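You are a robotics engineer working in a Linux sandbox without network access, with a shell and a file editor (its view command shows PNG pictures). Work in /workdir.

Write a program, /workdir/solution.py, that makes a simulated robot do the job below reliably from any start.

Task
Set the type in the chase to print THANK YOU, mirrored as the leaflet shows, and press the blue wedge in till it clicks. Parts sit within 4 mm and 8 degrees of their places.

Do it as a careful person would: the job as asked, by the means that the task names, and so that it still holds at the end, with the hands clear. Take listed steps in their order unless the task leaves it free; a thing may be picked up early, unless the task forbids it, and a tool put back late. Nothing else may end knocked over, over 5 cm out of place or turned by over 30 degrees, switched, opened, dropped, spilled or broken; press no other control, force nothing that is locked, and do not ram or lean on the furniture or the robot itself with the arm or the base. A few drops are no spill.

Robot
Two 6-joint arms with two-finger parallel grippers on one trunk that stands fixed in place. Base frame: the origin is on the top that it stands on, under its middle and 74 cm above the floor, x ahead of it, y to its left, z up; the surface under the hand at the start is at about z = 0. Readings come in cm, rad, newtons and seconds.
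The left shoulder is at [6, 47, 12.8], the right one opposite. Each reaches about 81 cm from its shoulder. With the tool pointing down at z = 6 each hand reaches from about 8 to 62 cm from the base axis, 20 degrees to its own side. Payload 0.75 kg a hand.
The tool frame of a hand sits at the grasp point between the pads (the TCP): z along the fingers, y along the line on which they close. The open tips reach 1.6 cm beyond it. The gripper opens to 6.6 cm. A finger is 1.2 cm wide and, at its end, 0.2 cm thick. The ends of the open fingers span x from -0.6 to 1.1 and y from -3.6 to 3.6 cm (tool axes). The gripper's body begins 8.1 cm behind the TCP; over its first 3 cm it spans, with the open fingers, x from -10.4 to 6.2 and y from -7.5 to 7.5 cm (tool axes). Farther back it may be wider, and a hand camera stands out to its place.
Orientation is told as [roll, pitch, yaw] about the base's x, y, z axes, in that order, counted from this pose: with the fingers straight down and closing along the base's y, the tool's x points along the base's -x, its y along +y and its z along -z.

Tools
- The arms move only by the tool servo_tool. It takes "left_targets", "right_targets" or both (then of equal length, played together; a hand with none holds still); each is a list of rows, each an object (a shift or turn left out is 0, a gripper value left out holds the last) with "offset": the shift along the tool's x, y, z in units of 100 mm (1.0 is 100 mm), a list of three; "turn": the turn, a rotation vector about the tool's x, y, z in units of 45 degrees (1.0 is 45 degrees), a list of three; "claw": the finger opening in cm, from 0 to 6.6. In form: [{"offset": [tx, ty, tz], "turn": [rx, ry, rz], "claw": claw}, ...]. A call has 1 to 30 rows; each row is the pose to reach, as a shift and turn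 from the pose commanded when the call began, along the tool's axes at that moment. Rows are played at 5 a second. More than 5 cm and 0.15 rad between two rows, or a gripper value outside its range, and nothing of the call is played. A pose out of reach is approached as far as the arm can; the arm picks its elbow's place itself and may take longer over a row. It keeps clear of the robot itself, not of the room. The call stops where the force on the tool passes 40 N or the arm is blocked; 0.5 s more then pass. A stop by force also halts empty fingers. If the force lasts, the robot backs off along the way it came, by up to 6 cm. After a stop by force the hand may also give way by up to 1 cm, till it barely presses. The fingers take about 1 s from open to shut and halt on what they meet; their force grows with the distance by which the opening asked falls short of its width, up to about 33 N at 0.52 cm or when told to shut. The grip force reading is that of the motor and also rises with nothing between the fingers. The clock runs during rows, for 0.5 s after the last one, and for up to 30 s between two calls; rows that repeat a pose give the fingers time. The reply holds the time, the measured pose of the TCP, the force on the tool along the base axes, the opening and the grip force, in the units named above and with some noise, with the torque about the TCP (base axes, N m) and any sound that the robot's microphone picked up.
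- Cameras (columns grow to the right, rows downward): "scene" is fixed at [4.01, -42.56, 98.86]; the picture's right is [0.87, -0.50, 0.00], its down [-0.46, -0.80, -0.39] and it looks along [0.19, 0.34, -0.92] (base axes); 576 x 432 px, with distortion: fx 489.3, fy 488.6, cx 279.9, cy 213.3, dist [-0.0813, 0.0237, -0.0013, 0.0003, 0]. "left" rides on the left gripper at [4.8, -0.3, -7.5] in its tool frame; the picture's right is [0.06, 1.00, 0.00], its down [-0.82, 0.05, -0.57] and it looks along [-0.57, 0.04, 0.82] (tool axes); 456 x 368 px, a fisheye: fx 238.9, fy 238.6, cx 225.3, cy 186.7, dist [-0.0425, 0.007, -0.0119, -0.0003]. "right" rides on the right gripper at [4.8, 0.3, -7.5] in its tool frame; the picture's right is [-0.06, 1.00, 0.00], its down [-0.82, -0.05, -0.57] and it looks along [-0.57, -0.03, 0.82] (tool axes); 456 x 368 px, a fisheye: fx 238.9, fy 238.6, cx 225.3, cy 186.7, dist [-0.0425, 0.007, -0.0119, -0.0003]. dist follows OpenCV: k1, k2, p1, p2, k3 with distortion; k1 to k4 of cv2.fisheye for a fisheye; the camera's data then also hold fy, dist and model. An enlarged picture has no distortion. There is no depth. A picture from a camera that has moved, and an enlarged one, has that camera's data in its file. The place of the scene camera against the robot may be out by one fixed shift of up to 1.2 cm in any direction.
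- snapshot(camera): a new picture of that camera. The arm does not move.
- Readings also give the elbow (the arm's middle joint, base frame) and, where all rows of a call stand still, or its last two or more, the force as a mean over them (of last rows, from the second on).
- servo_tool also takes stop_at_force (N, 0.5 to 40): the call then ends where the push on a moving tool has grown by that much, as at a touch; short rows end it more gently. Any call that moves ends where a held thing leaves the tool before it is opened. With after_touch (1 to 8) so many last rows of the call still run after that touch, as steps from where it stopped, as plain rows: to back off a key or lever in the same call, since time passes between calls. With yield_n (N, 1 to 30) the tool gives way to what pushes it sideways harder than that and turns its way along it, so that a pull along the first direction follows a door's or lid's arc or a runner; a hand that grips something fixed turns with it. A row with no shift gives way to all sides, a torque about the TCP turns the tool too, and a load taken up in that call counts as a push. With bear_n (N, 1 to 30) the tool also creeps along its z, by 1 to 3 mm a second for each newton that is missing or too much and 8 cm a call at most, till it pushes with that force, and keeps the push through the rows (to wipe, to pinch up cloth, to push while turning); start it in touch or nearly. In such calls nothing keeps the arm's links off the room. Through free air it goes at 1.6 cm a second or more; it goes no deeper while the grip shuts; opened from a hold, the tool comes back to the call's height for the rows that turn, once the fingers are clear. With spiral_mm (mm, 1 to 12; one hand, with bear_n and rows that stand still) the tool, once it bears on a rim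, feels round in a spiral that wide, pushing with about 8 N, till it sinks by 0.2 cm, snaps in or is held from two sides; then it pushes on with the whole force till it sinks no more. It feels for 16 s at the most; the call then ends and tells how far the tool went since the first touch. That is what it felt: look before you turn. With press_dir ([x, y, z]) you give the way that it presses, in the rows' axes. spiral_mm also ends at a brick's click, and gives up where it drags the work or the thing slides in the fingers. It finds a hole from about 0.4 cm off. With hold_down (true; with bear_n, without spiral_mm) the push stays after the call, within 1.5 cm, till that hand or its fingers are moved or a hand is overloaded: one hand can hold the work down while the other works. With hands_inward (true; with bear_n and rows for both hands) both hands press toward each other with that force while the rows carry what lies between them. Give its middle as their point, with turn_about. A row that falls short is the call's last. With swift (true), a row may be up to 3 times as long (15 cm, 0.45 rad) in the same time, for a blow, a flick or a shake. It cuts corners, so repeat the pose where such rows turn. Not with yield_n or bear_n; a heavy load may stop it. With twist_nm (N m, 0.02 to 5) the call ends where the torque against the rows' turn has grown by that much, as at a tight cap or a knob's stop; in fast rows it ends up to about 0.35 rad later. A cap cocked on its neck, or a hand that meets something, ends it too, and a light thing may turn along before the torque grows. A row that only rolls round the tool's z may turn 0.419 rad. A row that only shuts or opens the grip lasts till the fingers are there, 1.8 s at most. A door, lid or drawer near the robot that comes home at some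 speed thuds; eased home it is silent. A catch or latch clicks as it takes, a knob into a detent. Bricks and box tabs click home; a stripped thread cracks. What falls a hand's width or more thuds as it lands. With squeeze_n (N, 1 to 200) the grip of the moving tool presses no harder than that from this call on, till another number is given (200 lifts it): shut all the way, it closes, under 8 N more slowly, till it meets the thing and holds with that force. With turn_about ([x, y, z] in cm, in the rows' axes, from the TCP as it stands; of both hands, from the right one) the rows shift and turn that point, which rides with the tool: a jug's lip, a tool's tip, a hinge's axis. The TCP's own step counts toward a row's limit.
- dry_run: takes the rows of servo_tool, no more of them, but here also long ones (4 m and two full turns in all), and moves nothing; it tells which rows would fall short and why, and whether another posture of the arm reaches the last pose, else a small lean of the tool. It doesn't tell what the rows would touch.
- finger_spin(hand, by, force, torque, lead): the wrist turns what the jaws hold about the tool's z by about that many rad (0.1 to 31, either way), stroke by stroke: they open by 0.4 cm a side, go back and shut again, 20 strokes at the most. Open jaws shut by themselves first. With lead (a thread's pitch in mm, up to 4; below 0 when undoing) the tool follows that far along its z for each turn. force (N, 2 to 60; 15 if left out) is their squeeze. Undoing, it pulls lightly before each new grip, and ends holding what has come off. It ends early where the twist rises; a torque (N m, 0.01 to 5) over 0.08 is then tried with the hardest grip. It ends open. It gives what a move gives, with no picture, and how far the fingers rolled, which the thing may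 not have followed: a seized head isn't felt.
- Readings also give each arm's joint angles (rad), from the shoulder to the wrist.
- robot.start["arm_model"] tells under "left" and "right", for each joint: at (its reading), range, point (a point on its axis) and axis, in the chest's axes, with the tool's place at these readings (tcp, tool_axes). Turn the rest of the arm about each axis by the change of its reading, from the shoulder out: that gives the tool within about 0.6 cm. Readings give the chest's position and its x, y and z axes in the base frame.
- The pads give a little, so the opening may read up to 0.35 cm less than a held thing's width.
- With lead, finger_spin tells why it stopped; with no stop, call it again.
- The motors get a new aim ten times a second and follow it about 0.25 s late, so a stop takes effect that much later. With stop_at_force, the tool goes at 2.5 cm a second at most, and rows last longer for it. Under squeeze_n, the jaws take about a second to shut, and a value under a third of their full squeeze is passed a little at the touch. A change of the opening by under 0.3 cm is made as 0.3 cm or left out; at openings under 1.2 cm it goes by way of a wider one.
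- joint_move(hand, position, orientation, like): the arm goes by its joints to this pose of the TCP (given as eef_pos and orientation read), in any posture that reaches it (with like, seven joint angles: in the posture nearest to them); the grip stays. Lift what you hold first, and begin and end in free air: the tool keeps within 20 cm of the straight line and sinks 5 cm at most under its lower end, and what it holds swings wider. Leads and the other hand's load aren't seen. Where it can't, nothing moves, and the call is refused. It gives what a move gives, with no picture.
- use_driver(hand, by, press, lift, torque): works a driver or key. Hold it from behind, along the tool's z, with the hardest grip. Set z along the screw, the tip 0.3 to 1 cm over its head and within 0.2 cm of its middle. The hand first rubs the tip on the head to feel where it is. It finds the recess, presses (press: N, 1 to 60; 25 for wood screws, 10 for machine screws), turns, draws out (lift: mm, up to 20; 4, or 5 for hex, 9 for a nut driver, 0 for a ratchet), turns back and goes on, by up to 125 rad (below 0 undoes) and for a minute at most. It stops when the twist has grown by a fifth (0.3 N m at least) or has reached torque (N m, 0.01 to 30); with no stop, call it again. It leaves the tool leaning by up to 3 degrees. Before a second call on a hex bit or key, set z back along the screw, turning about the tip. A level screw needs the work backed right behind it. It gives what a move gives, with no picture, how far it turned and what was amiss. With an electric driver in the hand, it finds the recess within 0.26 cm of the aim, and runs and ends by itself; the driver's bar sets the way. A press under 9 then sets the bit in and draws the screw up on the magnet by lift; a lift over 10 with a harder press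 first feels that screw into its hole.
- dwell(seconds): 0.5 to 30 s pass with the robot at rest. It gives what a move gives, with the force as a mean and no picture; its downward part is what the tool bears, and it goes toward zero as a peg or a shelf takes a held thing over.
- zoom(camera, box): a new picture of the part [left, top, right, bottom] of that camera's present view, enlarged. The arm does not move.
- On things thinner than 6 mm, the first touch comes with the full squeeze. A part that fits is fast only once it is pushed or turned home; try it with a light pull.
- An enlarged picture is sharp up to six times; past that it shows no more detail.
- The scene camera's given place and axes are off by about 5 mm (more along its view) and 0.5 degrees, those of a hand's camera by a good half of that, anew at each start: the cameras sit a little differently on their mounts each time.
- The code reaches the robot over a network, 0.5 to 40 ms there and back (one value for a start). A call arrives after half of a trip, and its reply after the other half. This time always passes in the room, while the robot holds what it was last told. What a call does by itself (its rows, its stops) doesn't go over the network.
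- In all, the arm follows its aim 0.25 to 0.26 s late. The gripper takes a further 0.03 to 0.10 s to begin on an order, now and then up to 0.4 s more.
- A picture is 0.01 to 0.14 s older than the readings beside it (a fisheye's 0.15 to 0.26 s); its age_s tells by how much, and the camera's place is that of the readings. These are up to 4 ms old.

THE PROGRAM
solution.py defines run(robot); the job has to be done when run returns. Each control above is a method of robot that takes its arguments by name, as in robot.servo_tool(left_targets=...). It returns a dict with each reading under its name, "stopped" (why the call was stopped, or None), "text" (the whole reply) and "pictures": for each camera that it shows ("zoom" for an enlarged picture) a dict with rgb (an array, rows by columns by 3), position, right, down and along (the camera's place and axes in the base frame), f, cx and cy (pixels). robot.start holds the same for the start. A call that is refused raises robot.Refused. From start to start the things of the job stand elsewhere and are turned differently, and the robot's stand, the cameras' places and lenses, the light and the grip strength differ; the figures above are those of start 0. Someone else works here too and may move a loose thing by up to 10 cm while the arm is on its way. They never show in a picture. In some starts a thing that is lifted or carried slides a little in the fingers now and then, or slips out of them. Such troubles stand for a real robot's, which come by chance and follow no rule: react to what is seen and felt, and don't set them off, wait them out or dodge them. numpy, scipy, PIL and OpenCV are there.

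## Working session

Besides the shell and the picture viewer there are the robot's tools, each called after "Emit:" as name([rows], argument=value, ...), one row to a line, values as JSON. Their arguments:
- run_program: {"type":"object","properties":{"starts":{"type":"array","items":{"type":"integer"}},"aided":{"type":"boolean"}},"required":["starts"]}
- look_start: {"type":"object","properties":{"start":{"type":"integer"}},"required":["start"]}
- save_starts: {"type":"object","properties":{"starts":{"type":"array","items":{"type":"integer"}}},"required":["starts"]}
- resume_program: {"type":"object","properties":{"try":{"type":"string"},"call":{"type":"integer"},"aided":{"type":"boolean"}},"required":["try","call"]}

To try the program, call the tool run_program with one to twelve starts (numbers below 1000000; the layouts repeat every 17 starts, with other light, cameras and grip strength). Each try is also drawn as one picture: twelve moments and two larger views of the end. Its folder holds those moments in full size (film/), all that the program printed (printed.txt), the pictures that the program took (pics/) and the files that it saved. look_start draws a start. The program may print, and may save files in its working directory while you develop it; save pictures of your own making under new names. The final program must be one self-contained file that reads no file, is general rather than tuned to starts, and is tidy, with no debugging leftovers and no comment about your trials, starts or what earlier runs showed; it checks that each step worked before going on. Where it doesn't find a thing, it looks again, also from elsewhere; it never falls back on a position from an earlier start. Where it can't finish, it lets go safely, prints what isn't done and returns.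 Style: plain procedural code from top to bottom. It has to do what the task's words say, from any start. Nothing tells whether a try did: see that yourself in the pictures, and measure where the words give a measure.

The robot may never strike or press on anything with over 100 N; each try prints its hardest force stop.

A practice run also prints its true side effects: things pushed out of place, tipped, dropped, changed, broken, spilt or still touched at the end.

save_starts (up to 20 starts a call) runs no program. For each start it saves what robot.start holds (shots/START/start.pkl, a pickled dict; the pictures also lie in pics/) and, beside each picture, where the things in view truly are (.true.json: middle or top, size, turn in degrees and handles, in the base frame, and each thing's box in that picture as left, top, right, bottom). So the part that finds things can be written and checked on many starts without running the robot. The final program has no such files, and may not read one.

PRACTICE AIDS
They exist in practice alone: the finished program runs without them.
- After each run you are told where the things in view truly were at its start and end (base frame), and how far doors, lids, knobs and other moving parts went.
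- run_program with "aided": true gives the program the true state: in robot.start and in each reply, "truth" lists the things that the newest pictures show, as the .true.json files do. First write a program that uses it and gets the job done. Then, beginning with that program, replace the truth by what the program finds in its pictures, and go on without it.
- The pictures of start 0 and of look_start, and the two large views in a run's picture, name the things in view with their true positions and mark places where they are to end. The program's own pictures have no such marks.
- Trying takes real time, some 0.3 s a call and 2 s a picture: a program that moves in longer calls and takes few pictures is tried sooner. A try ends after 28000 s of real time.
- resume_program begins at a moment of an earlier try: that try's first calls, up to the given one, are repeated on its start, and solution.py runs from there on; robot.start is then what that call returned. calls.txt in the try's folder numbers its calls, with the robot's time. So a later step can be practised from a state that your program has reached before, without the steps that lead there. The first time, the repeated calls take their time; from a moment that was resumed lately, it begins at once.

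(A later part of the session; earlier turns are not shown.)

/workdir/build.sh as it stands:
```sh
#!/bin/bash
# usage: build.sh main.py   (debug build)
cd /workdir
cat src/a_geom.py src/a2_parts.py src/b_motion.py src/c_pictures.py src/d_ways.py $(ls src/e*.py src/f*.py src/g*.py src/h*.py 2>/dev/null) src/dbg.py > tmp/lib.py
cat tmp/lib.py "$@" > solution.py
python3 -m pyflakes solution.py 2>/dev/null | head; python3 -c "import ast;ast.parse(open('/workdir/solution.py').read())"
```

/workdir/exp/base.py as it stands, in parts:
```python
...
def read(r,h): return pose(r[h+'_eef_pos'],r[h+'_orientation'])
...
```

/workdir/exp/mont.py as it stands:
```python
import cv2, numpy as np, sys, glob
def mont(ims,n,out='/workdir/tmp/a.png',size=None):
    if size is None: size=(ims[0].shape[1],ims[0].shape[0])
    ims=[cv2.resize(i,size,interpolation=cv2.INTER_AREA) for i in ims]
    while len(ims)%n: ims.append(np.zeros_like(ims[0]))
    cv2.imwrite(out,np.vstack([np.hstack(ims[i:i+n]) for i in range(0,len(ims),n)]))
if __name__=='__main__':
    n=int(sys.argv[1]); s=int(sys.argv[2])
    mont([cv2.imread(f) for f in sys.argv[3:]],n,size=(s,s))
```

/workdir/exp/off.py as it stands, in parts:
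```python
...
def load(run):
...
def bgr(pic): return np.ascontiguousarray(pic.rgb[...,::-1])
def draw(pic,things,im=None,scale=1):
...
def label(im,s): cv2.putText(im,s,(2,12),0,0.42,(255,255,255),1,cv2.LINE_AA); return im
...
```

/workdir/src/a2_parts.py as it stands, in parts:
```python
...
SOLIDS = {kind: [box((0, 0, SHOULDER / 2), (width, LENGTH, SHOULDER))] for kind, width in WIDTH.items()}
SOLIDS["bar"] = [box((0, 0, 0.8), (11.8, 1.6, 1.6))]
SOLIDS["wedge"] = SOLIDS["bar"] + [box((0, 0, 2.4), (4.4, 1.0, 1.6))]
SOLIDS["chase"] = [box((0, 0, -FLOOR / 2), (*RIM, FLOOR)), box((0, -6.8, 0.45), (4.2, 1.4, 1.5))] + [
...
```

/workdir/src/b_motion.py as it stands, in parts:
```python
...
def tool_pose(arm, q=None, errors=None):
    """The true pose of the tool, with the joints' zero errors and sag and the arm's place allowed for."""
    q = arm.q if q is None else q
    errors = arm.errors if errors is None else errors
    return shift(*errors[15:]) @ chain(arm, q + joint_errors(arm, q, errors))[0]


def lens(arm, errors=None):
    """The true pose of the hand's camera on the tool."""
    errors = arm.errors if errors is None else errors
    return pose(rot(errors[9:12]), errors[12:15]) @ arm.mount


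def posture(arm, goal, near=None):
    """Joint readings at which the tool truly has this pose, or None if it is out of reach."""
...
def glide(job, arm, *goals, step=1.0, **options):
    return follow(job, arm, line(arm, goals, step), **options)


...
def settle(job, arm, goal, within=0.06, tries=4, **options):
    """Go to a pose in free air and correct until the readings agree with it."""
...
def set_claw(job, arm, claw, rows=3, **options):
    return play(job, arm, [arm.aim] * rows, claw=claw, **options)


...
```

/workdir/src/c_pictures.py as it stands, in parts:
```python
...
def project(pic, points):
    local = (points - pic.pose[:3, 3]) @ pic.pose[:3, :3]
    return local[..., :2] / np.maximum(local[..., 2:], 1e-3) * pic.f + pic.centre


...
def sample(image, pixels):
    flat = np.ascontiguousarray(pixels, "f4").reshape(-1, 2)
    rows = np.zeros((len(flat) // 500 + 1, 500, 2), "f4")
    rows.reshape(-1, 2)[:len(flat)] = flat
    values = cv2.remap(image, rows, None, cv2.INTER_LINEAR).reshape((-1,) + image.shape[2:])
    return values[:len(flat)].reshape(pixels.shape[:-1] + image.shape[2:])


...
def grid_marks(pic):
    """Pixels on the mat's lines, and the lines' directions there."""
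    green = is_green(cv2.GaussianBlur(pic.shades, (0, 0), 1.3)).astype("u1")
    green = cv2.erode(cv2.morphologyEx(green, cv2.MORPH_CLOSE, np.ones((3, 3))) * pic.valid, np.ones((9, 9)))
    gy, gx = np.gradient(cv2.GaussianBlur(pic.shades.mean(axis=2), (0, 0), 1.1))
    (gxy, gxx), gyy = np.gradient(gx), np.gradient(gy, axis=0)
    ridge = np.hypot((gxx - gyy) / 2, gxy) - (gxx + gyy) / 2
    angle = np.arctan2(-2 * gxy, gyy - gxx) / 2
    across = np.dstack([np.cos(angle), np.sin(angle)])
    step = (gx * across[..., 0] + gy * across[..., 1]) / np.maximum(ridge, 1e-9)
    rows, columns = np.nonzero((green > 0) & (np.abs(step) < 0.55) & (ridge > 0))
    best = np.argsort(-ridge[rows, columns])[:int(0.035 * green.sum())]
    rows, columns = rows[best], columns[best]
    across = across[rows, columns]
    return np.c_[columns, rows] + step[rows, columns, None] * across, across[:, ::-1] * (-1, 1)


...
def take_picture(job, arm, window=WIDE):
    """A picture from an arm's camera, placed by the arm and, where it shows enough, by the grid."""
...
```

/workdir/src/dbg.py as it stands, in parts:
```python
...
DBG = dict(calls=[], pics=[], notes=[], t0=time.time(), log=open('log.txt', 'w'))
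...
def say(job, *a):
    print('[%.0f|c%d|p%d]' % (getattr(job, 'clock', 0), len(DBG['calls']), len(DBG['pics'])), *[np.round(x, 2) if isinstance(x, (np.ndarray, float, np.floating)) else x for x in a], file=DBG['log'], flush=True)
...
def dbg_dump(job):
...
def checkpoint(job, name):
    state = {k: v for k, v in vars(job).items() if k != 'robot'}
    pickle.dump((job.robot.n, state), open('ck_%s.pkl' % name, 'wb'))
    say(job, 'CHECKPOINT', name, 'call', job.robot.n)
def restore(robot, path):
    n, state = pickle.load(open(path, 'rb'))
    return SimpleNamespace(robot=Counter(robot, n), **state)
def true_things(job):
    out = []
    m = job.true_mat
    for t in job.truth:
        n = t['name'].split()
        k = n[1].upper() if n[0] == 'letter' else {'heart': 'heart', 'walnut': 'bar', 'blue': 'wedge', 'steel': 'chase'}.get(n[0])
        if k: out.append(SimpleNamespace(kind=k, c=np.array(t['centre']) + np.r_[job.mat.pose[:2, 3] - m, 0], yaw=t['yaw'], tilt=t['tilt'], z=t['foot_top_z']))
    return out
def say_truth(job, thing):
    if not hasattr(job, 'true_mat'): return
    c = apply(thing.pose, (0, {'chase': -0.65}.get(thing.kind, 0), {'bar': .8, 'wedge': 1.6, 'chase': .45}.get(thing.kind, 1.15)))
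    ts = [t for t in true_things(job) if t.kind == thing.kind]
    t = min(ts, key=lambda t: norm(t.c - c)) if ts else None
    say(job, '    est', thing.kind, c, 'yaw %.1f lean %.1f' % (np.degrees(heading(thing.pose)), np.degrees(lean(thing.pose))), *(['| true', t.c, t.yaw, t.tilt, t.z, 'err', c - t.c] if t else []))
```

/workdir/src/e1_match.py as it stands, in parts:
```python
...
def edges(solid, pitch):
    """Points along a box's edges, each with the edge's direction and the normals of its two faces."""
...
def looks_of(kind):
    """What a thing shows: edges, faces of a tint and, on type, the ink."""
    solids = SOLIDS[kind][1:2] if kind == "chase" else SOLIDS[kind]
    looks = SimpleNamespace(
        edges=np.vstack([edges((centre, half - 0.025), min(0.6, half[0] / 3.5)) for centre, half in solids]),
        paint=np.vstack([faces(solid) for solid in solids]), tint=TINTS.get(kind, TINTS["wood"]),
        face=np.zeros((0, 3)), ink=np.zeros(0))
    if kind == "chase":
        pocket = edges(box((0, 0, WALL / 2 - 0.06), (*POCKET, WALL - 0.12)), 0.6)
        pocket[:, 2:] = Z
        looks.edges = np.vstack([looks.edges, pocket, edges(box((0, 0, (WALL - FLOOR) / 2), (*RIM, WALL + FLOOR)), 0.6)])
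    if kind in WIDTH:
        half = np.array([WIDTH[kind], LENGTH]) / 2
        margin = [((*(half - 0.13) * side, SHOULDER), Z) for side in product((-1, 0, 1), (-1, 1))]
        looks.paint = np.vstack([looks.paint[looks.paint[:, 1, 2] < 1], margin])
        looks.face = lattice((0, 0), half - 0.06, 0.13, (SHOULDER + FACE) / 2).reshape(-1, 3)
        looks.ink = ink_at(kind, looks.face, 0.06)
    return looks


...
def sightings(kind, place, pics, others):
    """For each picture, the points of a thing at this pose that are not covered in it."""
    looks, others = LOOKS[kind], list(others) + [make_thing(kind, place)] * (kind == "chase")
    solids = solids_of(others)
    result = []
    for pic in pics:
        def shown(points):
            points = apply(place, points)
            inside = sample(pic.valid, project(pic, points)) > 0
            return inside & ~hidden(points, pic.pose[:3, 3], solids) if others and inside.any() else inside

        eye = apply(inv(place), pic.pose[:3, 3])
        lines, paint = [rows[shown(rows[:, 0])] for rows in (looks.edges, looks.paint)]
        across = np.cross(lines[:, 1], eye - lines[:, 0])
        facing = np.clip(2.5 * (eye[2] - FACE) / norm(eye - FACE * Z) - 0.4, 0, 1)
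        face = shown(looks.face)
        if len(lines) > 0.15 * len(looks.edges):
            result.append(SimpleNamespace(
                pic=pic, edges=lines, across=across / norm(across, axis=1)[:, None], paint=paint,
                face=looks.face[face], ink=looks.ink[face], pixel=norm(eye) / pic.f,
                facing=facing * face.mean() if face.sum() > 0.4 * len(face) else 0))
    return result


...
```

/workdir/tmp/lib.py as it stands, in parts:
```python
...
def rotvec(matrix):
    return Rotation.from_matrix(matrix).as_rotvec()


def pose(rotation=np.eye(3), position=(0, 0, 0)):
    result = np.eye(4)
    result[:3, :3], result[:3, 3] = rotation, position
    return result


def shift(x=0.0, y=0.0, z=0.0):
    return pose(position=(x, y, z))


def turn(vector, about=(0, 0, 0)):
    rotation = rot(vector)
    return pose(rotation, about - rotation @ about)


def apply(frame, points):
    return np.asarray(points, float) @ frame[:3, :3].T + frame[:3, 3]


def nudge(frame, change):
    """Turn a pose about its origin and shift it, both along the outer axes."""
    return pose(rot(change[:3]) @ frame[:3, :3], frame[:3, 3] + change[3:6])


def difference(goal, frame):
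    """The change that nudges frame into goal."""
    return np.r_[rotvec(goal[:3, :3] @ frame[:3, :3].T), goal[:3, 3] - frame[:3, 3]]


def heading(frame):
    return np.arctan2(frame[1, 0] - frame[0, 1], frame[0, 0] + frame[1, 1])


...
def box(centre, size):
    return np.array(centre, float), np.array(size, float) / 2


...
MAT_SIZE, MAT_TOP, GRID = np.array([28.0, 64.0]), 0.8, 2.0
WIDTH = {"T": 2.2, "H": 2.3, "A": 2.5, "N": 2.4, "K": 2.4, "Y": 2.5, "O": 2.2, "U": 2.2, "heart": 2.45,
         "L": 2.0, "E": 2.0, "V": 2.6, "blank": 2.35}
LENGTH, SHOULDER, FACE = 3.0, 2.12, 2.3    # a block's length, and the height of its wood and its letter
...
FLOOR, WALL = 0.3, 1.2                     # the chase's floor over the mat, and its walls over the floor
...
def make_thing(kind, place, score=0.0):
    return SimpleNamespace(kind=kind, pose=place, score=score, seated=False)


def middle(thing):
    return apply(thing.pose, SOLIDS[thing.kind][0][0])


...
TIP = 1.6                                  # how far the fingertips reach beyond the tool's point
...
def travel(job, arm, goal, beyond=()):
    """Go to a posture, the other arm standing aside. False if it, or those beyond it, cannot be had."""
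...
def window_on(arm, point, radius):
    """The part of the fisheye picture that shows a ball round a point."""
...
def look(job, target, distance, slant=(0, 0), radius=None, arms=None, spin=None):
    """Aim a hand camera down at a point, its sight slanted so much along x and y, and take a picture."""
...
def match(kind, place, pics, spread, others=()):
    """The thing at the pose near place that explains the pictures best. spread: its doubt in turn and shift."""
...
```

View /workdir/tmp/a.png

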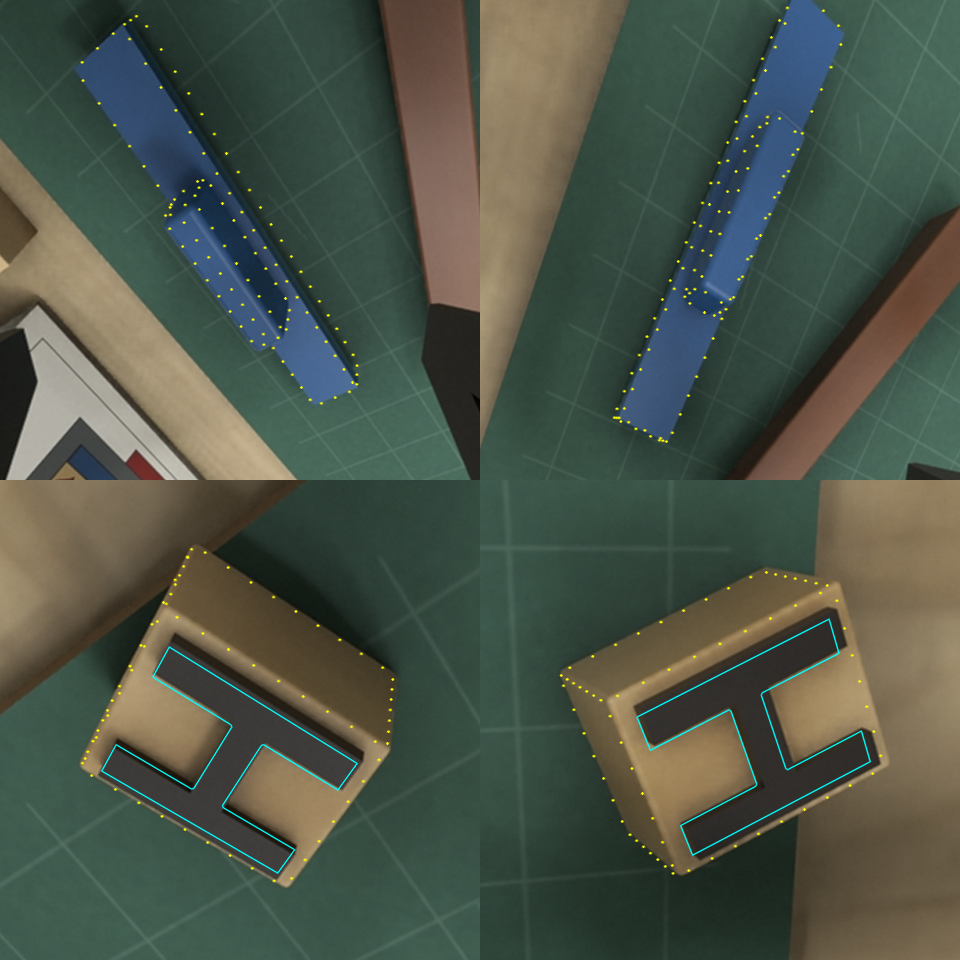

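```bash
cd /workdir; sed -i 's|\[:int(0.035 \* green.sum())\]|[:int(0.5 * green.sum() * pic.pose[2, 3] / pic.f)]|' src/c_pictures.py; python3 - <<'E'
exec(open('/workdir/exp/off.py').read())
L,job,pics=load('012_start0')
print([(round(p.f), round(0.5*p.pose[2,3]/p.f,3),p.rgb.shape) for p in pics[1:12]])
E
cat > exp/t_phys1.py <<'E'


def grip_at(tips, closing, approach):
    return pose(np.c_[np.cross(closing, approach), closing, approach], tips) @ shift(-0.25, 0, -TIP)


def in_hand(job, arm, radius):
    thing = arm.held
    pic = take_picture(job, arm, window_on(arm, apply(tool_pose(arm) @ arm.grip, (0, 0, 1.5)), radius))
    view = SimpleNamespace(**dict(vars(pic), pose=lens(arm)))
    m = match(thing.kind, arm.grip, [view], [0.01, 0.06, 0.01, 0.25, 0.04, 0.2])
    m = match(thing.kind, m.pose, [view], [0.005, 0.02, 0.005, 0.06, 0.03, 0.06])
    say(job, 'in hand', m.score, m.edge, m.ink, 'change', difference(m.pose, arm.grip) * [57, 57, 57, 1, 1, 1])
    arm.grip = m.pose
    DBG['pics'][-1]['held'] = (thing.kind, arm.grip.copy())
    thing.pose = tool_pose(arm) @ arm.grip
    say_truth(job, thing)


def pick(job, arm, thing, tips, width, slot):
    options = []
    for side in (1, -1):
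        grip = grip_at(tips, side * Y, -Z)
        q = posture(arm, thing.pose @ grip @ shift(z=-4))
        q2 = posture(arm, slot @ grip)
        if q is not None and q2 is not None:
            options.append((abs(q2[5]) + 0.3 * abs(q[5]), q, grip))
    _, q, grip = min(options, key=lambda o: o[0])
    assert travel(job, arm, q)
    set_claw(job, arm, width + 1.5)
    settle(job, arm, thing.pose @ grip @ shift(z=-2), within=0.15, tries=2)
    glide(job, arm, thing.pose @ grip, step=0.5, hold=1)
    say(job, 'at grasp', difference(thing.pose @ grip, tool_pose(arm)) * [57, 57, 57, 1, 1, 1], arm.force)
    set_claw(job, arm, 0, rows=4)
    say(job, 'closed', arm.opening, DBG['calls'][-1]['right_grip_force'], difference(thing.pose @ grip, tool_pose(arm)) * [57, 57, 57, 1, 1, 1], arm.force)
    arm.held, arm.grip = thing, inv(tool_pose(arm)) @ thing.pose
    arm.grip = inv(grip) ; d = difference(inv(tool_pose(arm)) @ thing.pose, arm.grip); arm.grip = nudge(arm.grip, d * [0, 1, 0, 1, 0, 1])
    glide(job, arm, shift(z=4) @ tool_pose(arm))
    say(job, 'lifted', arm.opening)
    in_hand(job, arm, 2.6 if thing.kind in WIDTH else 7)


def lead(job, arm, chase, places, **options):
    done = glide(job, arm, *[chase @ p @ inv(arm.grip) for p in places], step=0.25, hold=2, learn=False, **options)
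    now = inv(chase) @ tool_pose(arm) @ arm.grip
    say(job, 'led', done, 'goal', places[-1][:3, 3], 'now', now[:3, 3], np.degrees(rotvec(now[:3, :3])), 'F', arm.force)


def hover(job, arm, chase, place):
    goal = chase @ place @ inv(arm.grip)
    assert travel(job, arm, posture(arm, shift(z=1.5) @ goal))
    settle(job, arm, goal, within=0.15, tries=2)
    in_hand(job, arm, 4 if arm.held.kind in WIDTH else 7)


def release(job, arm, chase, opening):
    thing = arm.held
    set_claw(job, arm, opening)
    thing.pose, arm.held = tool_pose(arm) @ arm.grip, None
    glide(job, arm, shift(z=5) @ tool_pose(arm), step=0.7)
    pic = take_picture(job, arm, window_on(arm, middle(thing), 5))
    thing.pose = match(thing.kind, thing.pose, [pic], [0.02, 0.02, 0.03, 0.2, 0.2, 0.2], [o for o in job.things if o is not thing]).pose
    say_truth(job, thing)
    say(job, 'in chase', (inv(chase) @ thing.pose)[:3, 3])


def run(robot):
    job = restore(robot, '/workdir/runs/012_start0/ck_a.pkl')
    try:
        arm = job.arms[1]
        T = {t.kind: t for t in job.things if t.pose[0, 3] < 48}
        for k in ('H', 'A', 'wedge', 'bar', 'heart'):
            T[k].pose = shift(*T[k].pose[:2, 3], MAT_TOP) @ turn(Z * heading(T[k].pose))
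        chase = T['chase'].pose = shift(*T['chase'].pose[:2, 3], MAT_TOP + FLOOR) @ turn(Z * heading(T['chase'].pose))
        w = T['wedge']
        for s in ((0, 1.6), (0, -1.6)):
            look(job, apply(w.pose, (np.sign(s[1]) * 5, 0, 1)), 16, s, radius=3, arms=[arm])
        x = 6
        for k in ('H', 'A'):
            slot = shift(x - WIDTH[k] / 2, 3.2, 0)
            x -= WIDTH[k]
            pick(job, arm, T[k], (0, 0, SHOULDER - 0.75), 3.0, chase @ slot)
            hover(job, arm, chase, shift(-0.35, -0.35, 2.7) @ slot)
            lead(job, arm, chase, [shift(-0.35, -0.35, 0.25) @ slot, shift(0.2, 0.2, 0.25) @ slot])
            take_picture(job, arm, window_on(arm, apply(chase @ slot, (0, 0, 1.5)), 4))
            release(job, arm, chase, 3.8)
        slot = shift(0, -3.8, 0)
        pick(job, arm, w, (0, 0, 2.4), 1.0, chase @ slot)
        hover(job, arm, chase, shift(0, 0, 2.0) @ slot)
        checkpoint(job, 'b')
        for z in (0.8, 0.4, 0.1, -0.2, -0.6, -1.0, -1.5, -2):
            lead(job, arm, chase, [shift(0, 0, z) @ slot])
        release(job, arm, chase, 2.5)
    finally:
        dbg_dump(job)
E
./build.sh exp/t_phys1.py
```

```text
[(256, np.float64(0.044), (456, 456, 3)), (256, np.float64(0.044), (456, 456, 3)), (256, np.float64(0.052), (456, 456, 3)), (256, np.float64(0.045), (456, 456, 3)), (256, np.float64(0.044), (456, 456, 3)), (256, np.float64(0.052), (456, 456, 3)), (256, np.float64(0.044), (456, 456, 3)), (256, np.float64(0.044), (456, 456, 3)), (256, np.float64(0.052), (456, 456, 3)), (818, np.float64(0.01), (456, 456, 3)), (827, np.float64(0.01), (456, 456, 3))]
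```

Emit:
resume_program(try="012_start0", call=87, aided=true)

```text
start 0: the program ran to its end; ended at 277 s after 72 calls; force stops 3, the hardest at 42 N; side effects: none; picture: runs/013_start0/film.png
truly, at the start (base frame, cm): letter t type block middle [29.5, 12.3, 2.0], turned 176.0 degrees; letter h type block middle [30.7, -48.4, 2.0], turned -157.0 degrees; letter a type block middle [42.0, -49.3, 2.0], turned -153.0 degrees; letter n type block middle [34.2, 6.2, 2.0], turned -92.0 degrees; letter k type block middle [17.6, -10.9, 1.7], turned -68.0 degrees; heart type block middle [49.3, -43.0, 1.2], turned 112.0 degrees; letter y type block middle [17.7, 9.9, 1.7], turned -90.0 degrees; letter o type block middle [27.9, 6.1, 2.0], turned 138.0 degrees; letter u type block middle [41.8, 5.9, 2.0], turned -4.0 degrees; heart type block middle [19.2, -21.7, 2.0], turned 90.0 degrees; walnut spacing bar middle [36.9, -36.5, 1.6], turned -107.0 degrees; blue locking wedge middle [42.3, -38.0, 2.4], turned -92.0 degrees; steel chase middle [29.3, -18.0, 1.6], turned -90.0 degrees; type project board middle [32.5, -18.0, 0.4], turned -90.0 degrees; letter l type block middle [29.2, -31.5, 2.0], turned -176.0 degrees; type setting leaflet middle [60.6, -19.2, 13.3], turned -93.0 degrees
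truly, at the end (base frame, cm): letter t type block middle [29.5, 12.3, 2.0], turned 176.0 degrees; letter h type block middle [33.3, -22.7, 2.3], turned -90.0 degrees; letter a type block middle [33.3, -20.3, 2.3], turned -90.0 degrees; letter n type block middle [34.2, 6.2, 2.0], turned -92.0 degrees; letter k type block middle [17.6, -10.9, 1.7], turned -68.0 degrees; heart type block middle [49.3, -43.0, 1.2], turned 112.0 degrees; letter y type block middle [17.8, 9.9, 1.7], turned -90.0 degrees; letter o type block middle [27.9, 6.1, 2.0], turned 138.0 degrees; letter u type block middle [41.8, 5.9, 2.0], turned -4.0 degrees; heart type block middle [19.2, -21.7, 2.0], turned 90.0 degrees; walnut spacing bar middle [36.9, -36.5, 1.6], turned -107.0 degrees; blue locking wedge middle [26.5, -17.8, 3.3], turned -90.0 degrees; steel chase middle [29.4, -17.9, 1.6], turned -90.0 degrees; type project board middle [32.5, -17.9, 0.4], turned -90.0 degrees; letter v type block middle [23.0, -4.5, 2.0], turned -86.0 degrees; letter l type block middle [29.2, -31.5, 2.0], turned -176.0 degrees
real time 194 cpu 3
```

```bash
cd /workdir; cut -c1-420 runs/013_start0/log.txt; export OMP_NUM_THREADS=1 OPENBLAS_NUM_THREADS=1; python3 - <<'E'
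exec(open('/workdir/exp/off.py').read())
L,job,pics=load('013_start0')
ims=[]
for p in pics:
    h=p.info['held']
    ims.append(label(draw(p,[make_thing(h[0],p.pose@inv(p.info['lens'])@h[1])] if h else []),str(p.index)))
mont(ims,4,size=(340,340))
E
```

```text
[184|c11|p2] at grasp [ 0.08 -0.33 -0.03  0.04 -0.01  0.01] [ 0.7 -0.5  5.1]
[185|c12|p2] closed 2.88 32.9 [-0.08 -0.28 -0.04  0.06  0.    0.03] [-0.5 -1.3  4.2]
[187|c13|p2] lifted 2.88
[187|c13|p3] in hand 1.19 0.79 0.75 change [ 0.26  0.96 -0.    0.03  0.03  0.05]
[187|c13|p3]     est H [ 30.98 -47.75   5.72] yaw -156.7 lean 1.2 | true [ 31.  -47.7   5.8] -157.0 0 [4.6, 7.0] err [-0.02 -0.05 -0.08]
[195|c16|p4] in hand 1.12 0.81 0.64 change [ 0.01  0.08  0.15 -0.04 -0.01  0.08]
[195|c16|p4]     est H [ 33.37 -21.97   4.76] yaw -90.1 lean 0.5 | true [ 33.4 -22.    4.9] -90.0 1 [3.7, 6.1] err [-0.03  0.03 -0.14]
[199|c17|p4] led True goal [5.05 3.4  0.25] now [4.69 3.15 0.15] [-0.32  0.07  0.15] F [-12.5  -4.4  -0.2]
[203|c19|p6]     est H [ 33.64 -22.21   2.5 ] yaw -89.4 lean 1.4 | true [ 33.7 -22.2   2.3] -89.0 0 [1.1, 3.4] err [-0.06 -0.01  0.2 ]
[203|c19|p6] in chase [4.77 3.14 0.25]
[212|c23|p6] at grasp [ 0.16 -0.08 -0.24  0.03 -0.09 -0.02] [ 2.4 -0.3  3.9]
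[213|c24|p6] closed 2.88 33.2 [ 0.12  0.23 -0.25  0.04 -0.12  0.08] [ 3.8 -1.4 10.2]
[215|c25|p6] lifted 2.88
[215|c25|p7] in hand 1.09 0.72 0.75 change [-0.11  0.26 -0.14  0.08  0.05 -0.04]
[215|c25|p7]     est A [ 42.25 -48.63   5.89] yaw -152.7 lean 0.7 | true [ 42.4 -48.6   5.9] -152.0 0 [4.7, 7.0] err [-0.15 -0.03 -0.01]
[224|c28|p8] in hand 1.1 0.74 0.68 change [-0.05 -0.61 -0.34 -0.04 -0.02  0.09]
[224|c28|p8]     est A [ 33.37 -19.5    4.88] yaw -89.8 lean 0.7 | true [ 33.4 -19.5   4.9] -90.0 0 [3.7, 6.0] err [-0.03  0.   -0.02]
[228|c29|p8] led True goal [2.65 3.4  0.25] now [2.52 3.12 0.12] [-0.41  0.22 -0.06] F [-4.   0.1  3.4]
[232|c31|p10]     est A [ 33.68 -19.92   2.57] yaw -89.6 lean 0.5 | true [ 33.7 -19.9   2.3] -90.0 0 [1.1, 3.4] err [-0.02 -0.02  0.27]
[232|c31|p10] in chase [2.52 3.16 0.32]
[240|c35|p10] at grasp [ 0.05 -0.13 -0.03 -0.08  0.   -0.01] [ 2.7 -1.4  4.5]
[242|c36|p10] closed 0.9 32.7 [ 0.16  0.04 -0.38 -0.04 -0.05  0.08] [3.6 0.4 8.6]
[244|c37|p10] lifted 0.9
[244|c37|p11] in hand 0.64 0.71 0.0 change [0.55 3.25 0.16 0.21 0.01 0.  ]
[244|c37|p11]     est wedge [ 42.71 -37.6    6.43] yaw -91.9 lean 3.3 | true [ 42.7 -37.5   6.4] -92.0 1 [4.8, 8.0] err [ 0.01 -0.1   0.03]
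[254|c41|p12] in hand 0.71 0.76 0.0 change [ 0.36 -0.56  0.39  0.04  0.   -0.02]
[254|c41|p12]     est wedge [ 26.69 -17.5    4.68] yaw -90.2 lean 0.5 | true [ 26.7 -17.4   4.5] -90.0 3 [2.6, 6.5] err [-0.01 -0.1   0.18]
[254|c41|p12] CHECKPOINT b call 148
[256|c42|p12] led True goal [ 0.  -3.8  0.8] now [-0.01 -3.76  1.  ] [-0.05  0.33 -0.31] F [-1.3 -4.5  8.2]
[258|c43|p12] led True goal [ 0.  -3.8  0.4] now [ 0.09 -3.76  0.69] [ 0.06  0.22 -0.31] F [ 0.4 -5.  15.6]
[260|c44|p12] led True goal [ 0.  -3.8  0.1] now [ 0.08 -3.74  0.68] [ 0.18  0.23 -0.32] F [-0.5 -5.  23.6]
[262|c45|p12] led True goal [ 0.  -3.8 -0.2] now [ 0.07 -3.73  0.68] [ 0.29  0.29 -0.27] F [-1.2 -6.5 30.7]
[265|c46|p12] led True goal [ 0.  -3.8 -0.6] now [ 0.01 -3.67  0.62] [ 0.66  0.71 -0.11] F [-2.6 -7.9 35. ]
[267|c47|p12]   reply: ['stopped in row 9 (right hand): the force on the tool passed its limit at 42 N (the readings are from after the stop); the commanded pose is now the measured one']
[267|c47|p12] led False goal [ 0.  -3.8 -1. ] now [-0.02 -3.64  0.59] [ 0.82  0.95 -0.12] F [-1.6 -0.7  0.6]
[270|c48|p12]   reply: ['stopped in row 12 (right hand): the force on the tool passed its limit at 42 N (the readings are from after the stop); the commanded pose is now the measured one']
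[270|c48|p12] led False goal [ 0.  -3.8 -1.5] now [-0.13 -3.57  0.57] [ 1.09  1.37 -0.31] F [ 0.6 -0.7  1. ]
[273|c49|p12]   reply: ['stopped in row 12 (right hand): the force on the tool passed its limit at 42 N (the readings are from after the stop); the commanded pose is now the measured one']
[273|c49|p12] led False goal [ 0.  -3.8 -2. ] now [-0.2  -3.52  0.47] [ 1.3   1.67 -0.21] F [-0.2 -0.9  2. ]
[277|c51|p13]     est wedge [ 26.9  -17.29   3.49] yaw -89.9 lean 2.0 | true [ 27.  -17.3   3.3] -90.0 6 [1.1, 5.4] err [-0.1   0.01  0.19]
[277|c51|p13] in chase [-0.18 -3.62  0.8 ]
```

View /workdir/tmp/a.png

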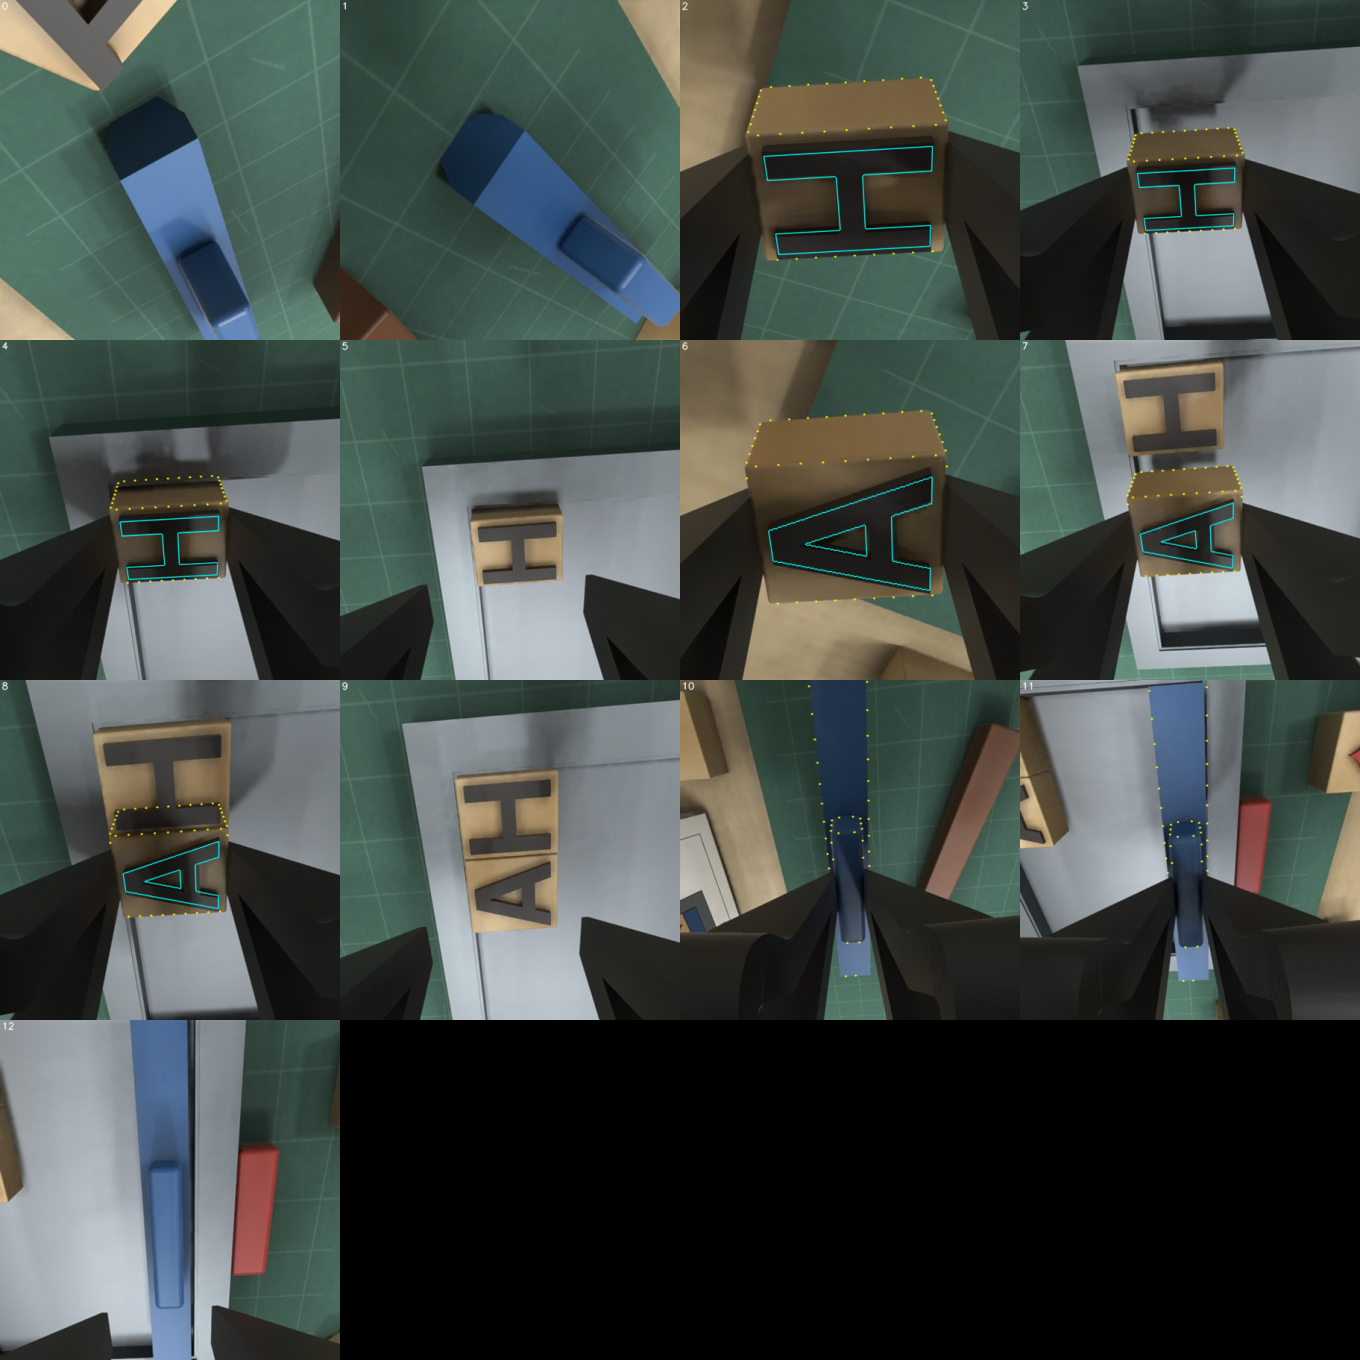

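```bash
cd /workdir; export OMP_NUM_THREADS=1 OPENBLAS_NUM_THREADS=1; python3 - <<'E'
exec(open('/workdir/exp/off.py').read())
L,job,pics=load('013_start0')
w=[t for t in pics[0].info['things'] if t[0]=='wedge'][0][1]
ims=[]
for p,s in zip(pics[:2],(1,-1)):
    eye=apply(inv(w),p.pose[:3,3]); s=np.sign(eye[0])
    ys,zs=np.meshgrid(np.linspace(-2,2,400),np.linspace(3.6,-0.4,400))
    for x in (5.9,2.2):
        pts=apply(w,np.dstack([np.full_like(ys,x*s),ys,zs]))
        im=np.clip(sample(bgr(p),project(p,pts)).astype('f4')*2,0,255).astype('u1')
        for k in range(0,400,40): 
            im[k,::4]=255; im[::4,k]=255
        ims.append(im)
mont(ims,4)
E
```

```text
(no output)
```

View /workdir/tmp/a.png

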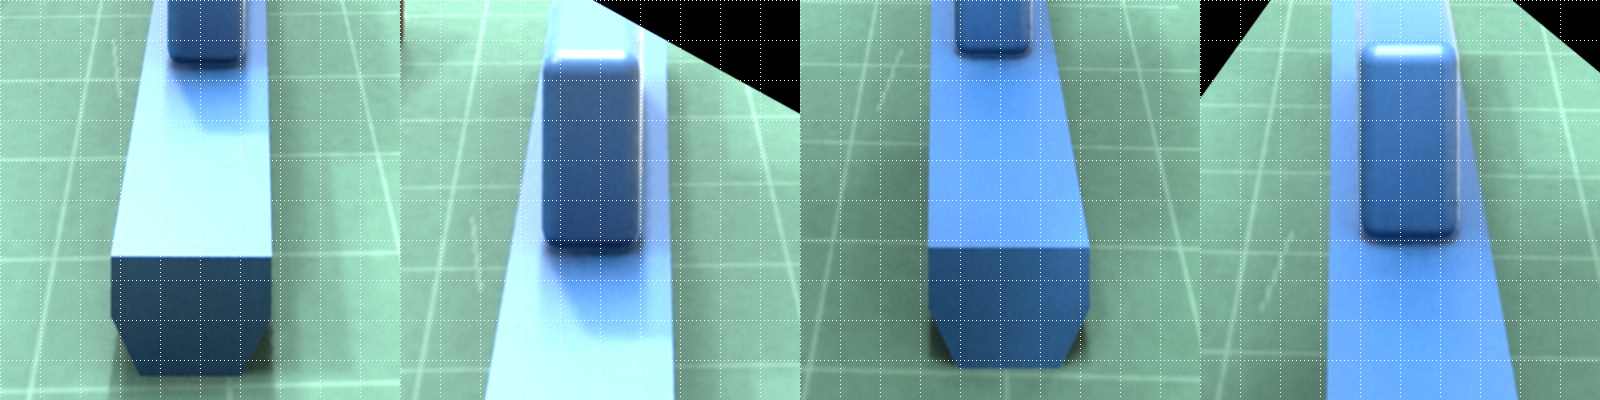

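```bash
cd /workdir; export OMP_NUM_THREADS=1 OPENBLAS_NUM_THREADS=1; python3 - <<'E'
import json
for s in range(17):
    T={}
    for c in ('scene','left','right'):
        d=json.load(open(f'shots/{s}/pics/000_{c}.true.json'))
        for t in (d if isinstance(d,list) else d['things']): T[t['name'],tuple(t['centre'])]=t
    m=[t for t in T.values() if 'board' in t['name']][0]['centre']
    print(s,m[:2],[(t['name'][:5],t['centre'],t['yaw'],t['tilt'],t['foot_top_z']) for t in T.values() if 'wedge' in t['name'] or 'bar' in t['name']])
p='src/a2_parts.py'; s=open(p).read()
s=s.replace('SOLIDS["wedge"] = SOLIDS["bar"] + [box((0, 0, 2.4), (4.4, 1.0, 1.6))]','SOLIDS["wedge"] = [box((0, 0, 0.9), (11.8, 1.6, 0.6)), box((0, 0, 0.3), (11.8, 1.0, 0.6)), box((0, 0, 2.2), (4.4, 1.0, 2.0))]')
open(p,'w').write(s)
p='src/e1_match.py'; s=open(p).read()
s=s.replace('''    if kind == "chase":
        pocket''','''    if kind == "wedge":
        looks.edges = looks.edges[(np.abs(looks.edges[:, 0, 2] - 0.6) > 0.1) | (np.abs(looks.edges[:, 0, 1]) > 0.7)]
    if kind == "chase":
        pocket''')
s=s.replace('''[make_thing(kind, place)] * (kind == "chase")''','''[make_thing(kind, place)] * (kind in ("chase", "wedge"))''')
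open(p,'w').write(s)
s=open('exp/t_phys1.py').read()
s=s.replace("def pick(job, arm, thing, tips, width, slot):","def pick(job, arm, thing, tips, width, slot, closing=Y):").replace("side * Y, -Z","side * closing, -Z")
s=s.replace("""    pic = take_picture(job, arm, window_on(arm, apply(tool_pose(arm) @ arm.grip, (0, 0, 1.5)), radius))
    view = SimpleNamespace(**dict(vars(pic), pose=lens(arm)))
""","""    spots = [(0, 0, 1.5)] if thing.kind in WIDTH else [(-3.5, 0, 1), (3.5, 0, 1)]
    views = [SimpleNamespace(**dict(vars(take_picture(job, arm, window_on(arm, apply(tool_pose(arm) @ arm.grip, s), min(4, radius)))), pose=lens(arm))) for s in spots]
""").replace("[view]","views").replace("    DBG['pics'][-1]['held'] = (thing.kind, arm.grip.copy())\n","    for p in DBG['pics'][-len(spots):]: p['held'] = (thing.kind, arm.grip.copy())\n")
s=s.replace("'F', arm.force)","'F', arm.force, [t['centre'] for t in job.truth if 'board' in t['name']])")
a=s.index("        for s in ((0, 1.6)"); b=s.index("    finally:")
s=s[:a]+'''        for k, slot, tips, width, closing in (('bar', shift(0, 0, 0), (0, 0, 0.5), 1.6, Y), ('wedge', shift(0, -3.8, 0), (0, 0, 2.3), 4.4, X)):
            pick(job, arm, T[k], tips, width, chase @ slot, closing)
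            tilt = turn(Y * 0.087)
            hover(job, arm, chase, shift(-0.45, 0, 2.6) @ slot @ tilt)
            lead(job, arm, chase, [shift(-0.45, 0, 1.05) @ slot @ tilt, shift(0.25, 0, 1.05) @ slot @ tilt, shift(0.2, 0, 0.55) @ slot, shift(0.05, 0, 0.1) @ slot])
            if k == 'wedge':
                checkpoint(job, 'b')
                for z in (-0.1, -0.3, -0.5, -0.8, -1.1):
                    lead(job, arm, chase, [shift(0, 0, z) @ slot])
                lead(job, arm, chase, [slot])
            release(job, arm, chase, width + 0.8)
'''+s[b:]
open('exp/t_phys2.py','w').write(s)
E
./build.sh exp/t_phys2.py
```

```text
0 [32.5, -18.0] [('walnu', [36.9, -36.5, 1.6], -107.0, 0, [0.8, 2.4]), ('blue ', [42.3, -38.0, 2.4], -92.0, 0, [0.8, 4.0])]
1 [32.5, -13.0] [('walnu', [37.7, -31.6, 1.6], -97.0, 0, [0.8, 2.4]), ('blue ', [46.8, -26.9, 1.6], 75.0, 90, [0.8, 2.4])]
2 [32.5, -18.0] [('walnu', [39.9, -19.6, 1.6], 82.0, 0, [0.8, 2.4]), ('blue ', [42.3, -38.0, 2.4], -92.0, 0, [0.8, 4.0])]
3 [32.5, -8.0] [('walnu', [36.5, -28.0, 1.6], -88.0, 0, [0.8, 2.4]), ('blue ', [40.6, -10.0, 1.6], -105.0, 90, [0.8, 2.4])]Traceback (most recent call last):
  File "<stdin>", line 7, in <module>
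IndexError: list index out of range
cat: exp/t_phys2.py: No such file or directory
```

Emit:
resume_program(try="012_start0", call=87, aided=true)

```text
start 0: the program crashed; ended at 146 s after 0 calls; force stops 0; side effects: none; picture: runs/014_start0/film.png
truly, at the start (base frame, cm): letter t type block middle [29.5, 12.3, 2.0], turned 176.0 degrees; letter h type block middle [30.7, -48.4, 2.0], turned -157.0 degrees; letter a type block middle [42.0, -49.3, 2.0], turned -153.0 degrees; letter n type block middle [34.2, 6.2, 2.0], turned -92.0 degrees; letter k type block middle [17.6, -10.9, 1.7], turned -68.0 degrees; heart type block middle [49.3, -43.0, 1.2], turned 112.0 degrees; letter y type block middle [17.7, 9.9, 1.7], turned -90.0 degrees; letter o type block middle [27.9, 6.1, 2.0], turned 138.0 degrees; letter u type block middle [41.8, 5.9, 2.0], turned -4.0 degrees; heart type block middle [19.2, -21.7, 2.0], turned 90.0 degrees; walnut spacing bar middle [36.9, -36.5, 1.6], turned -107.0 degrees; blue locking wedge middle [42.3, -38.0, 2.4], turned -92.0 degrees; steel chase middle [29.3, -18.0, 1.6], turned -90.0 degrees; type project board middle [32.5, -18.0, 0.4], turned -90.0 degrees; letter l type block middle [29.2, -31.5, 2.0], turned -176.0 degrees; type setting leaflet middle [60.6, -19.2, 13.3], turned -93.0 degrees
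truly, at the end (base frame, cm): letter t type block middle [29.5, 12.3, 2.0], turned 176.0 degrees; letter h type block middle [30.7, -48.4, 2.0], turned -157.0 degrees; letter a type block middle [42.0, -49.3, 2.0], turned -153.0 degrees; letter n type block middle [34.2, 6.2, 2.0], turned -92.0 degrees; letter k type block middle [17.6, -10.9, 1.7], turned -68.0 degrees; heart type block middle [49.3, -43.0, 1.2], turned 112.0 degrees; letter y type block middle [17.7, 9.9, 1.7], turned -90.0 degrees; letter o type block middle [27.9, 6.1, 2.0], turned 138.0 degrees; letter u type block middle [41.8, 5.9, 2.0], turned -4.0 degrees; heart type block middle [19.2, -21.7, 2.0], turned 90.0 degrees; walnut spacing bar middle [36.9, -36.5, 1.6], turned -107.0 degrees; blue locking wedge middle [42.3, -38.0, 2.4], turned -92.0 degrees; steel chase middle [29.3, -18.0, 1.6], turned -90.0 degrees; type project board middle [32.5, -18.0, 0.4], turned -90.0 degrees; letter l type block middle [29.2, -31.5, 2.0], turned -176.0 degrees; letter v type block middle [23.0, -4.5, 2.0], turned -86.0 degrees
Traceback (most recent call last):
KeyError: 'run'
```

```bash
cd /workdir; export OMP_NUM_THREADS=1 OPENBLAS_NUM_THREADS=1; python3 - <<'E'
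import json
for s in range(4,17):
    T={}
    for c in ('scene','left','right'):
        d=json.load(open(f'shots/{s}/pics/000_{c}.true.json'))
        for t in (d if isinstance(d,list) else d['things']): T[t['name'],tuple(t['centre'])]=t
    print(s,[(t['name'][:5],t['centre'],t['yaw'],t['tilt'],t['foot_top_z']) for t in T.values() if 'wedge' in t['name'] or 'bar' in t['name']])
p='src/a2_parts.py'; s=open(p).read()
s=s.replace('SOLIDS["wedge"] = SOLIDS["bar"] + [box((0, 0, 2.4), (4.4, 1.0, 1.6))]','SOLIDS["wedge"] = [box((0, 0, 0.9), (11.8, 1.6, 0.6)), box((0, 0, 0.3), (11.8, 1.0, 0.6)), box((0, 0, 2.2), (4.4, 1.0, 2.0))]')
open(p,'w').write(s)
p='src/e1_match.py'; s=open(p).read()
s=s.replace('''    if kind == "chase":
        pocket''','''    if kind == "wedge":
        looks.edges = looks.edges[(np.abs(looks.edges[:, 0, 2] - 0.6) > 0.1) | (np.abs(looks.edges[:, 0, 1]) > 0.7)]
    if kind == "chase":
        pocket''')
s=s.replace('''[make_thing(kind, place)] * (kind == "chase")''','''[make_thing(kind, place)] * (kind in ("chase", "wedge"))''')
open(p,'w').write(s)
s=open('exp/t_phys1.py').read()
s=s.replace("def pick(job, arm, thing, tips, width, slot):","def pick(job, arm, thing, tips, width, slot, closing=Y):").replace("side * Y, -Z","side * closing, -Z")
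s=s.replace("""    pic = take_picture(job, arm, window_on(arm, apply(tool_pose(arm) @ arm.grip, (0, 0, 1.5)), radius))
    view = SimpleNamespace(**dict(vars(pic), pose=lens(arm)))
""","""    spots = [(0, 0, 1.5)] if thing.kind in WIDTH else [(-3.5, 0, 1), (3.5, 0, 1)]
    views = [SimpleNamespace(**dict(vars(take_picture(job, arm, window_on(arm, apply(tool_pose(arm) @ arm.grip, s), min(4, radius)))), pose=lens(arm))) for s in spots]
""").replace("[view]","views").replace("    DBG['pics'][-1]['held'] = (thing.kind, arm.grip.copy())\n","    for p in DBG['pics'][-len(spots):]: p['held'] = (thing.kind, arm.grip.copy())\n")
s=s.replace("'F', arm.force)","'F', arm.force, [t['centre'] for t in job.truth if 'board' in t['name']])")
a=s.index("        for s in ((0, 1.6)"); b=s.index("    finally:")
s=s[:a]+'''        for k, slot, tips, width, closing in (('bar', shift(0, 0, 0), (0, 0, 0.5), 1.6, Y), ('wedge', shift(0, -3.8, 0), (0, 0, 2.3), 4.4, X)):
            pick(job, arm, T[k], tips, width, chase @ slot, closing)
            tilt = turn(Y * 0.087)
            hover(job, arm, chase, shift(-0.45, 0, 2.6) @ slot @ tilt)
            lead(job, arm, chase, [shift(-0.45, 0, 1.05) @ slot @ tilt, shift(0.25, 0, 1.05) @ slot @ tilt, shift(0.2, 0, 0.55) @ slot, shift(0.05, 0, 0.1) @ slot])
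            if k == 'wedge':
                checkpoint(job, 'b')
                for z in (-0.1, -0.3, -0.5, -0.8, -1.1):
                    lead(job, arm, chase, [shift(0, 0, z) @ slot])
                lead(job, arm, chase, [slot])
            release(job, arm, chase, width + 0.8)
'''+s[b:]
open('exp/t_phys2.py','w').write(s)
E
./build.sh exp/t_phys2.py && grep -c "def run" solution.py
```

```text
4 [('walnu', [28.3, -3.1, 1.6], -93.0, 0, [0.8, 2.4]), ('blue ', [37.0, -2.4, 1.1], -91.0, 67, [-0.2, 2.5])]
5 [('walnu', [36.5, -38.0, 1.6], -88.0, 0, [0.8, 2.4]), ('blue ', [43.9, -36.2, 1.6], 87.0, 90, [0.8, 2.4])]
6 [('walnu', [36.5, -28.0, 1.6], -88.0, 0, [0.8, 2.4]), ('blue ', [42.5, -18.6, 1.6], -6.0, 90, [0.8, 2.4])]
7 [('walnu', [36.5, -38.0, 1.6], -88.0, 0, [0.8, 2.4]), ('blue ', [41.3, -25.8, 1.6], -96.0, 90, [0.8, 2.4])]
8 [('walnu', [41.0, -32.6, 1.6], 152.0, 0, [0.8, 2.4]), ('blue ', [43.2, -18.0, 1.6], 94.0, 90, [0.8, 2.4])]
9 [('walnu', [48.3, -22.1, 0.8], 85.0, 90, [0.0, 1.6]), ('blue ', [38.0, -21.7, 1.6], 135.0, 90, [0.8, 2.4])]
10 [('walnu', [41.2, -2.7, 1.6], -76.0, 0, [0.8, 2.4]), ('blue ', [44.0, -28.8, 1.6], -97.0, 90, [0.8, 2.4])]
11 [('walnu', [36.5, -23.0, 1.6], -88.0, 0, [0.8, 2.4]), ('blue ', [42.5, -5.9, 1.6], 116.0, 90, [0.8, 2.4])]
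12 [('walnu', [36.5, -38.0, 1.6], -88.0, 0, [0.8, 2.4]), ('blue ', [42.3, -38.0, 2.4], -92.0, 0, [0.8, 4.0])]
13 [('walnu', [43.9, -25.0, 1.6], 134.0, 0, [0.8, 2.4]), ('blue ', [43.3, -37.7, 1.6], -80.0, 90, [0.8, 2.4])]
14 [('walnu', [31.5, -18.0, 1.6], -88.0, 0, [0.8, 2.4]), ('blue ', [37.7, -11.4, 1.6], 69.0, 90, [0.8, 2.4])]
15 [('walnu', [44.0, -22.2, 1.6], -99.0, 0, [0.8, 2.4]), ('blue ', [38.2, -14.2, 1.6], -88.0, 90, [0.8, 2.4])]
16 [('walnu', [42.8, -28.5, 1.6], -96.0, 0, [0.8, 2.4]), ('blue ', [42.0, -15.1, 1.6], 93.0, 90, [0.8, 2.4])]
1
```

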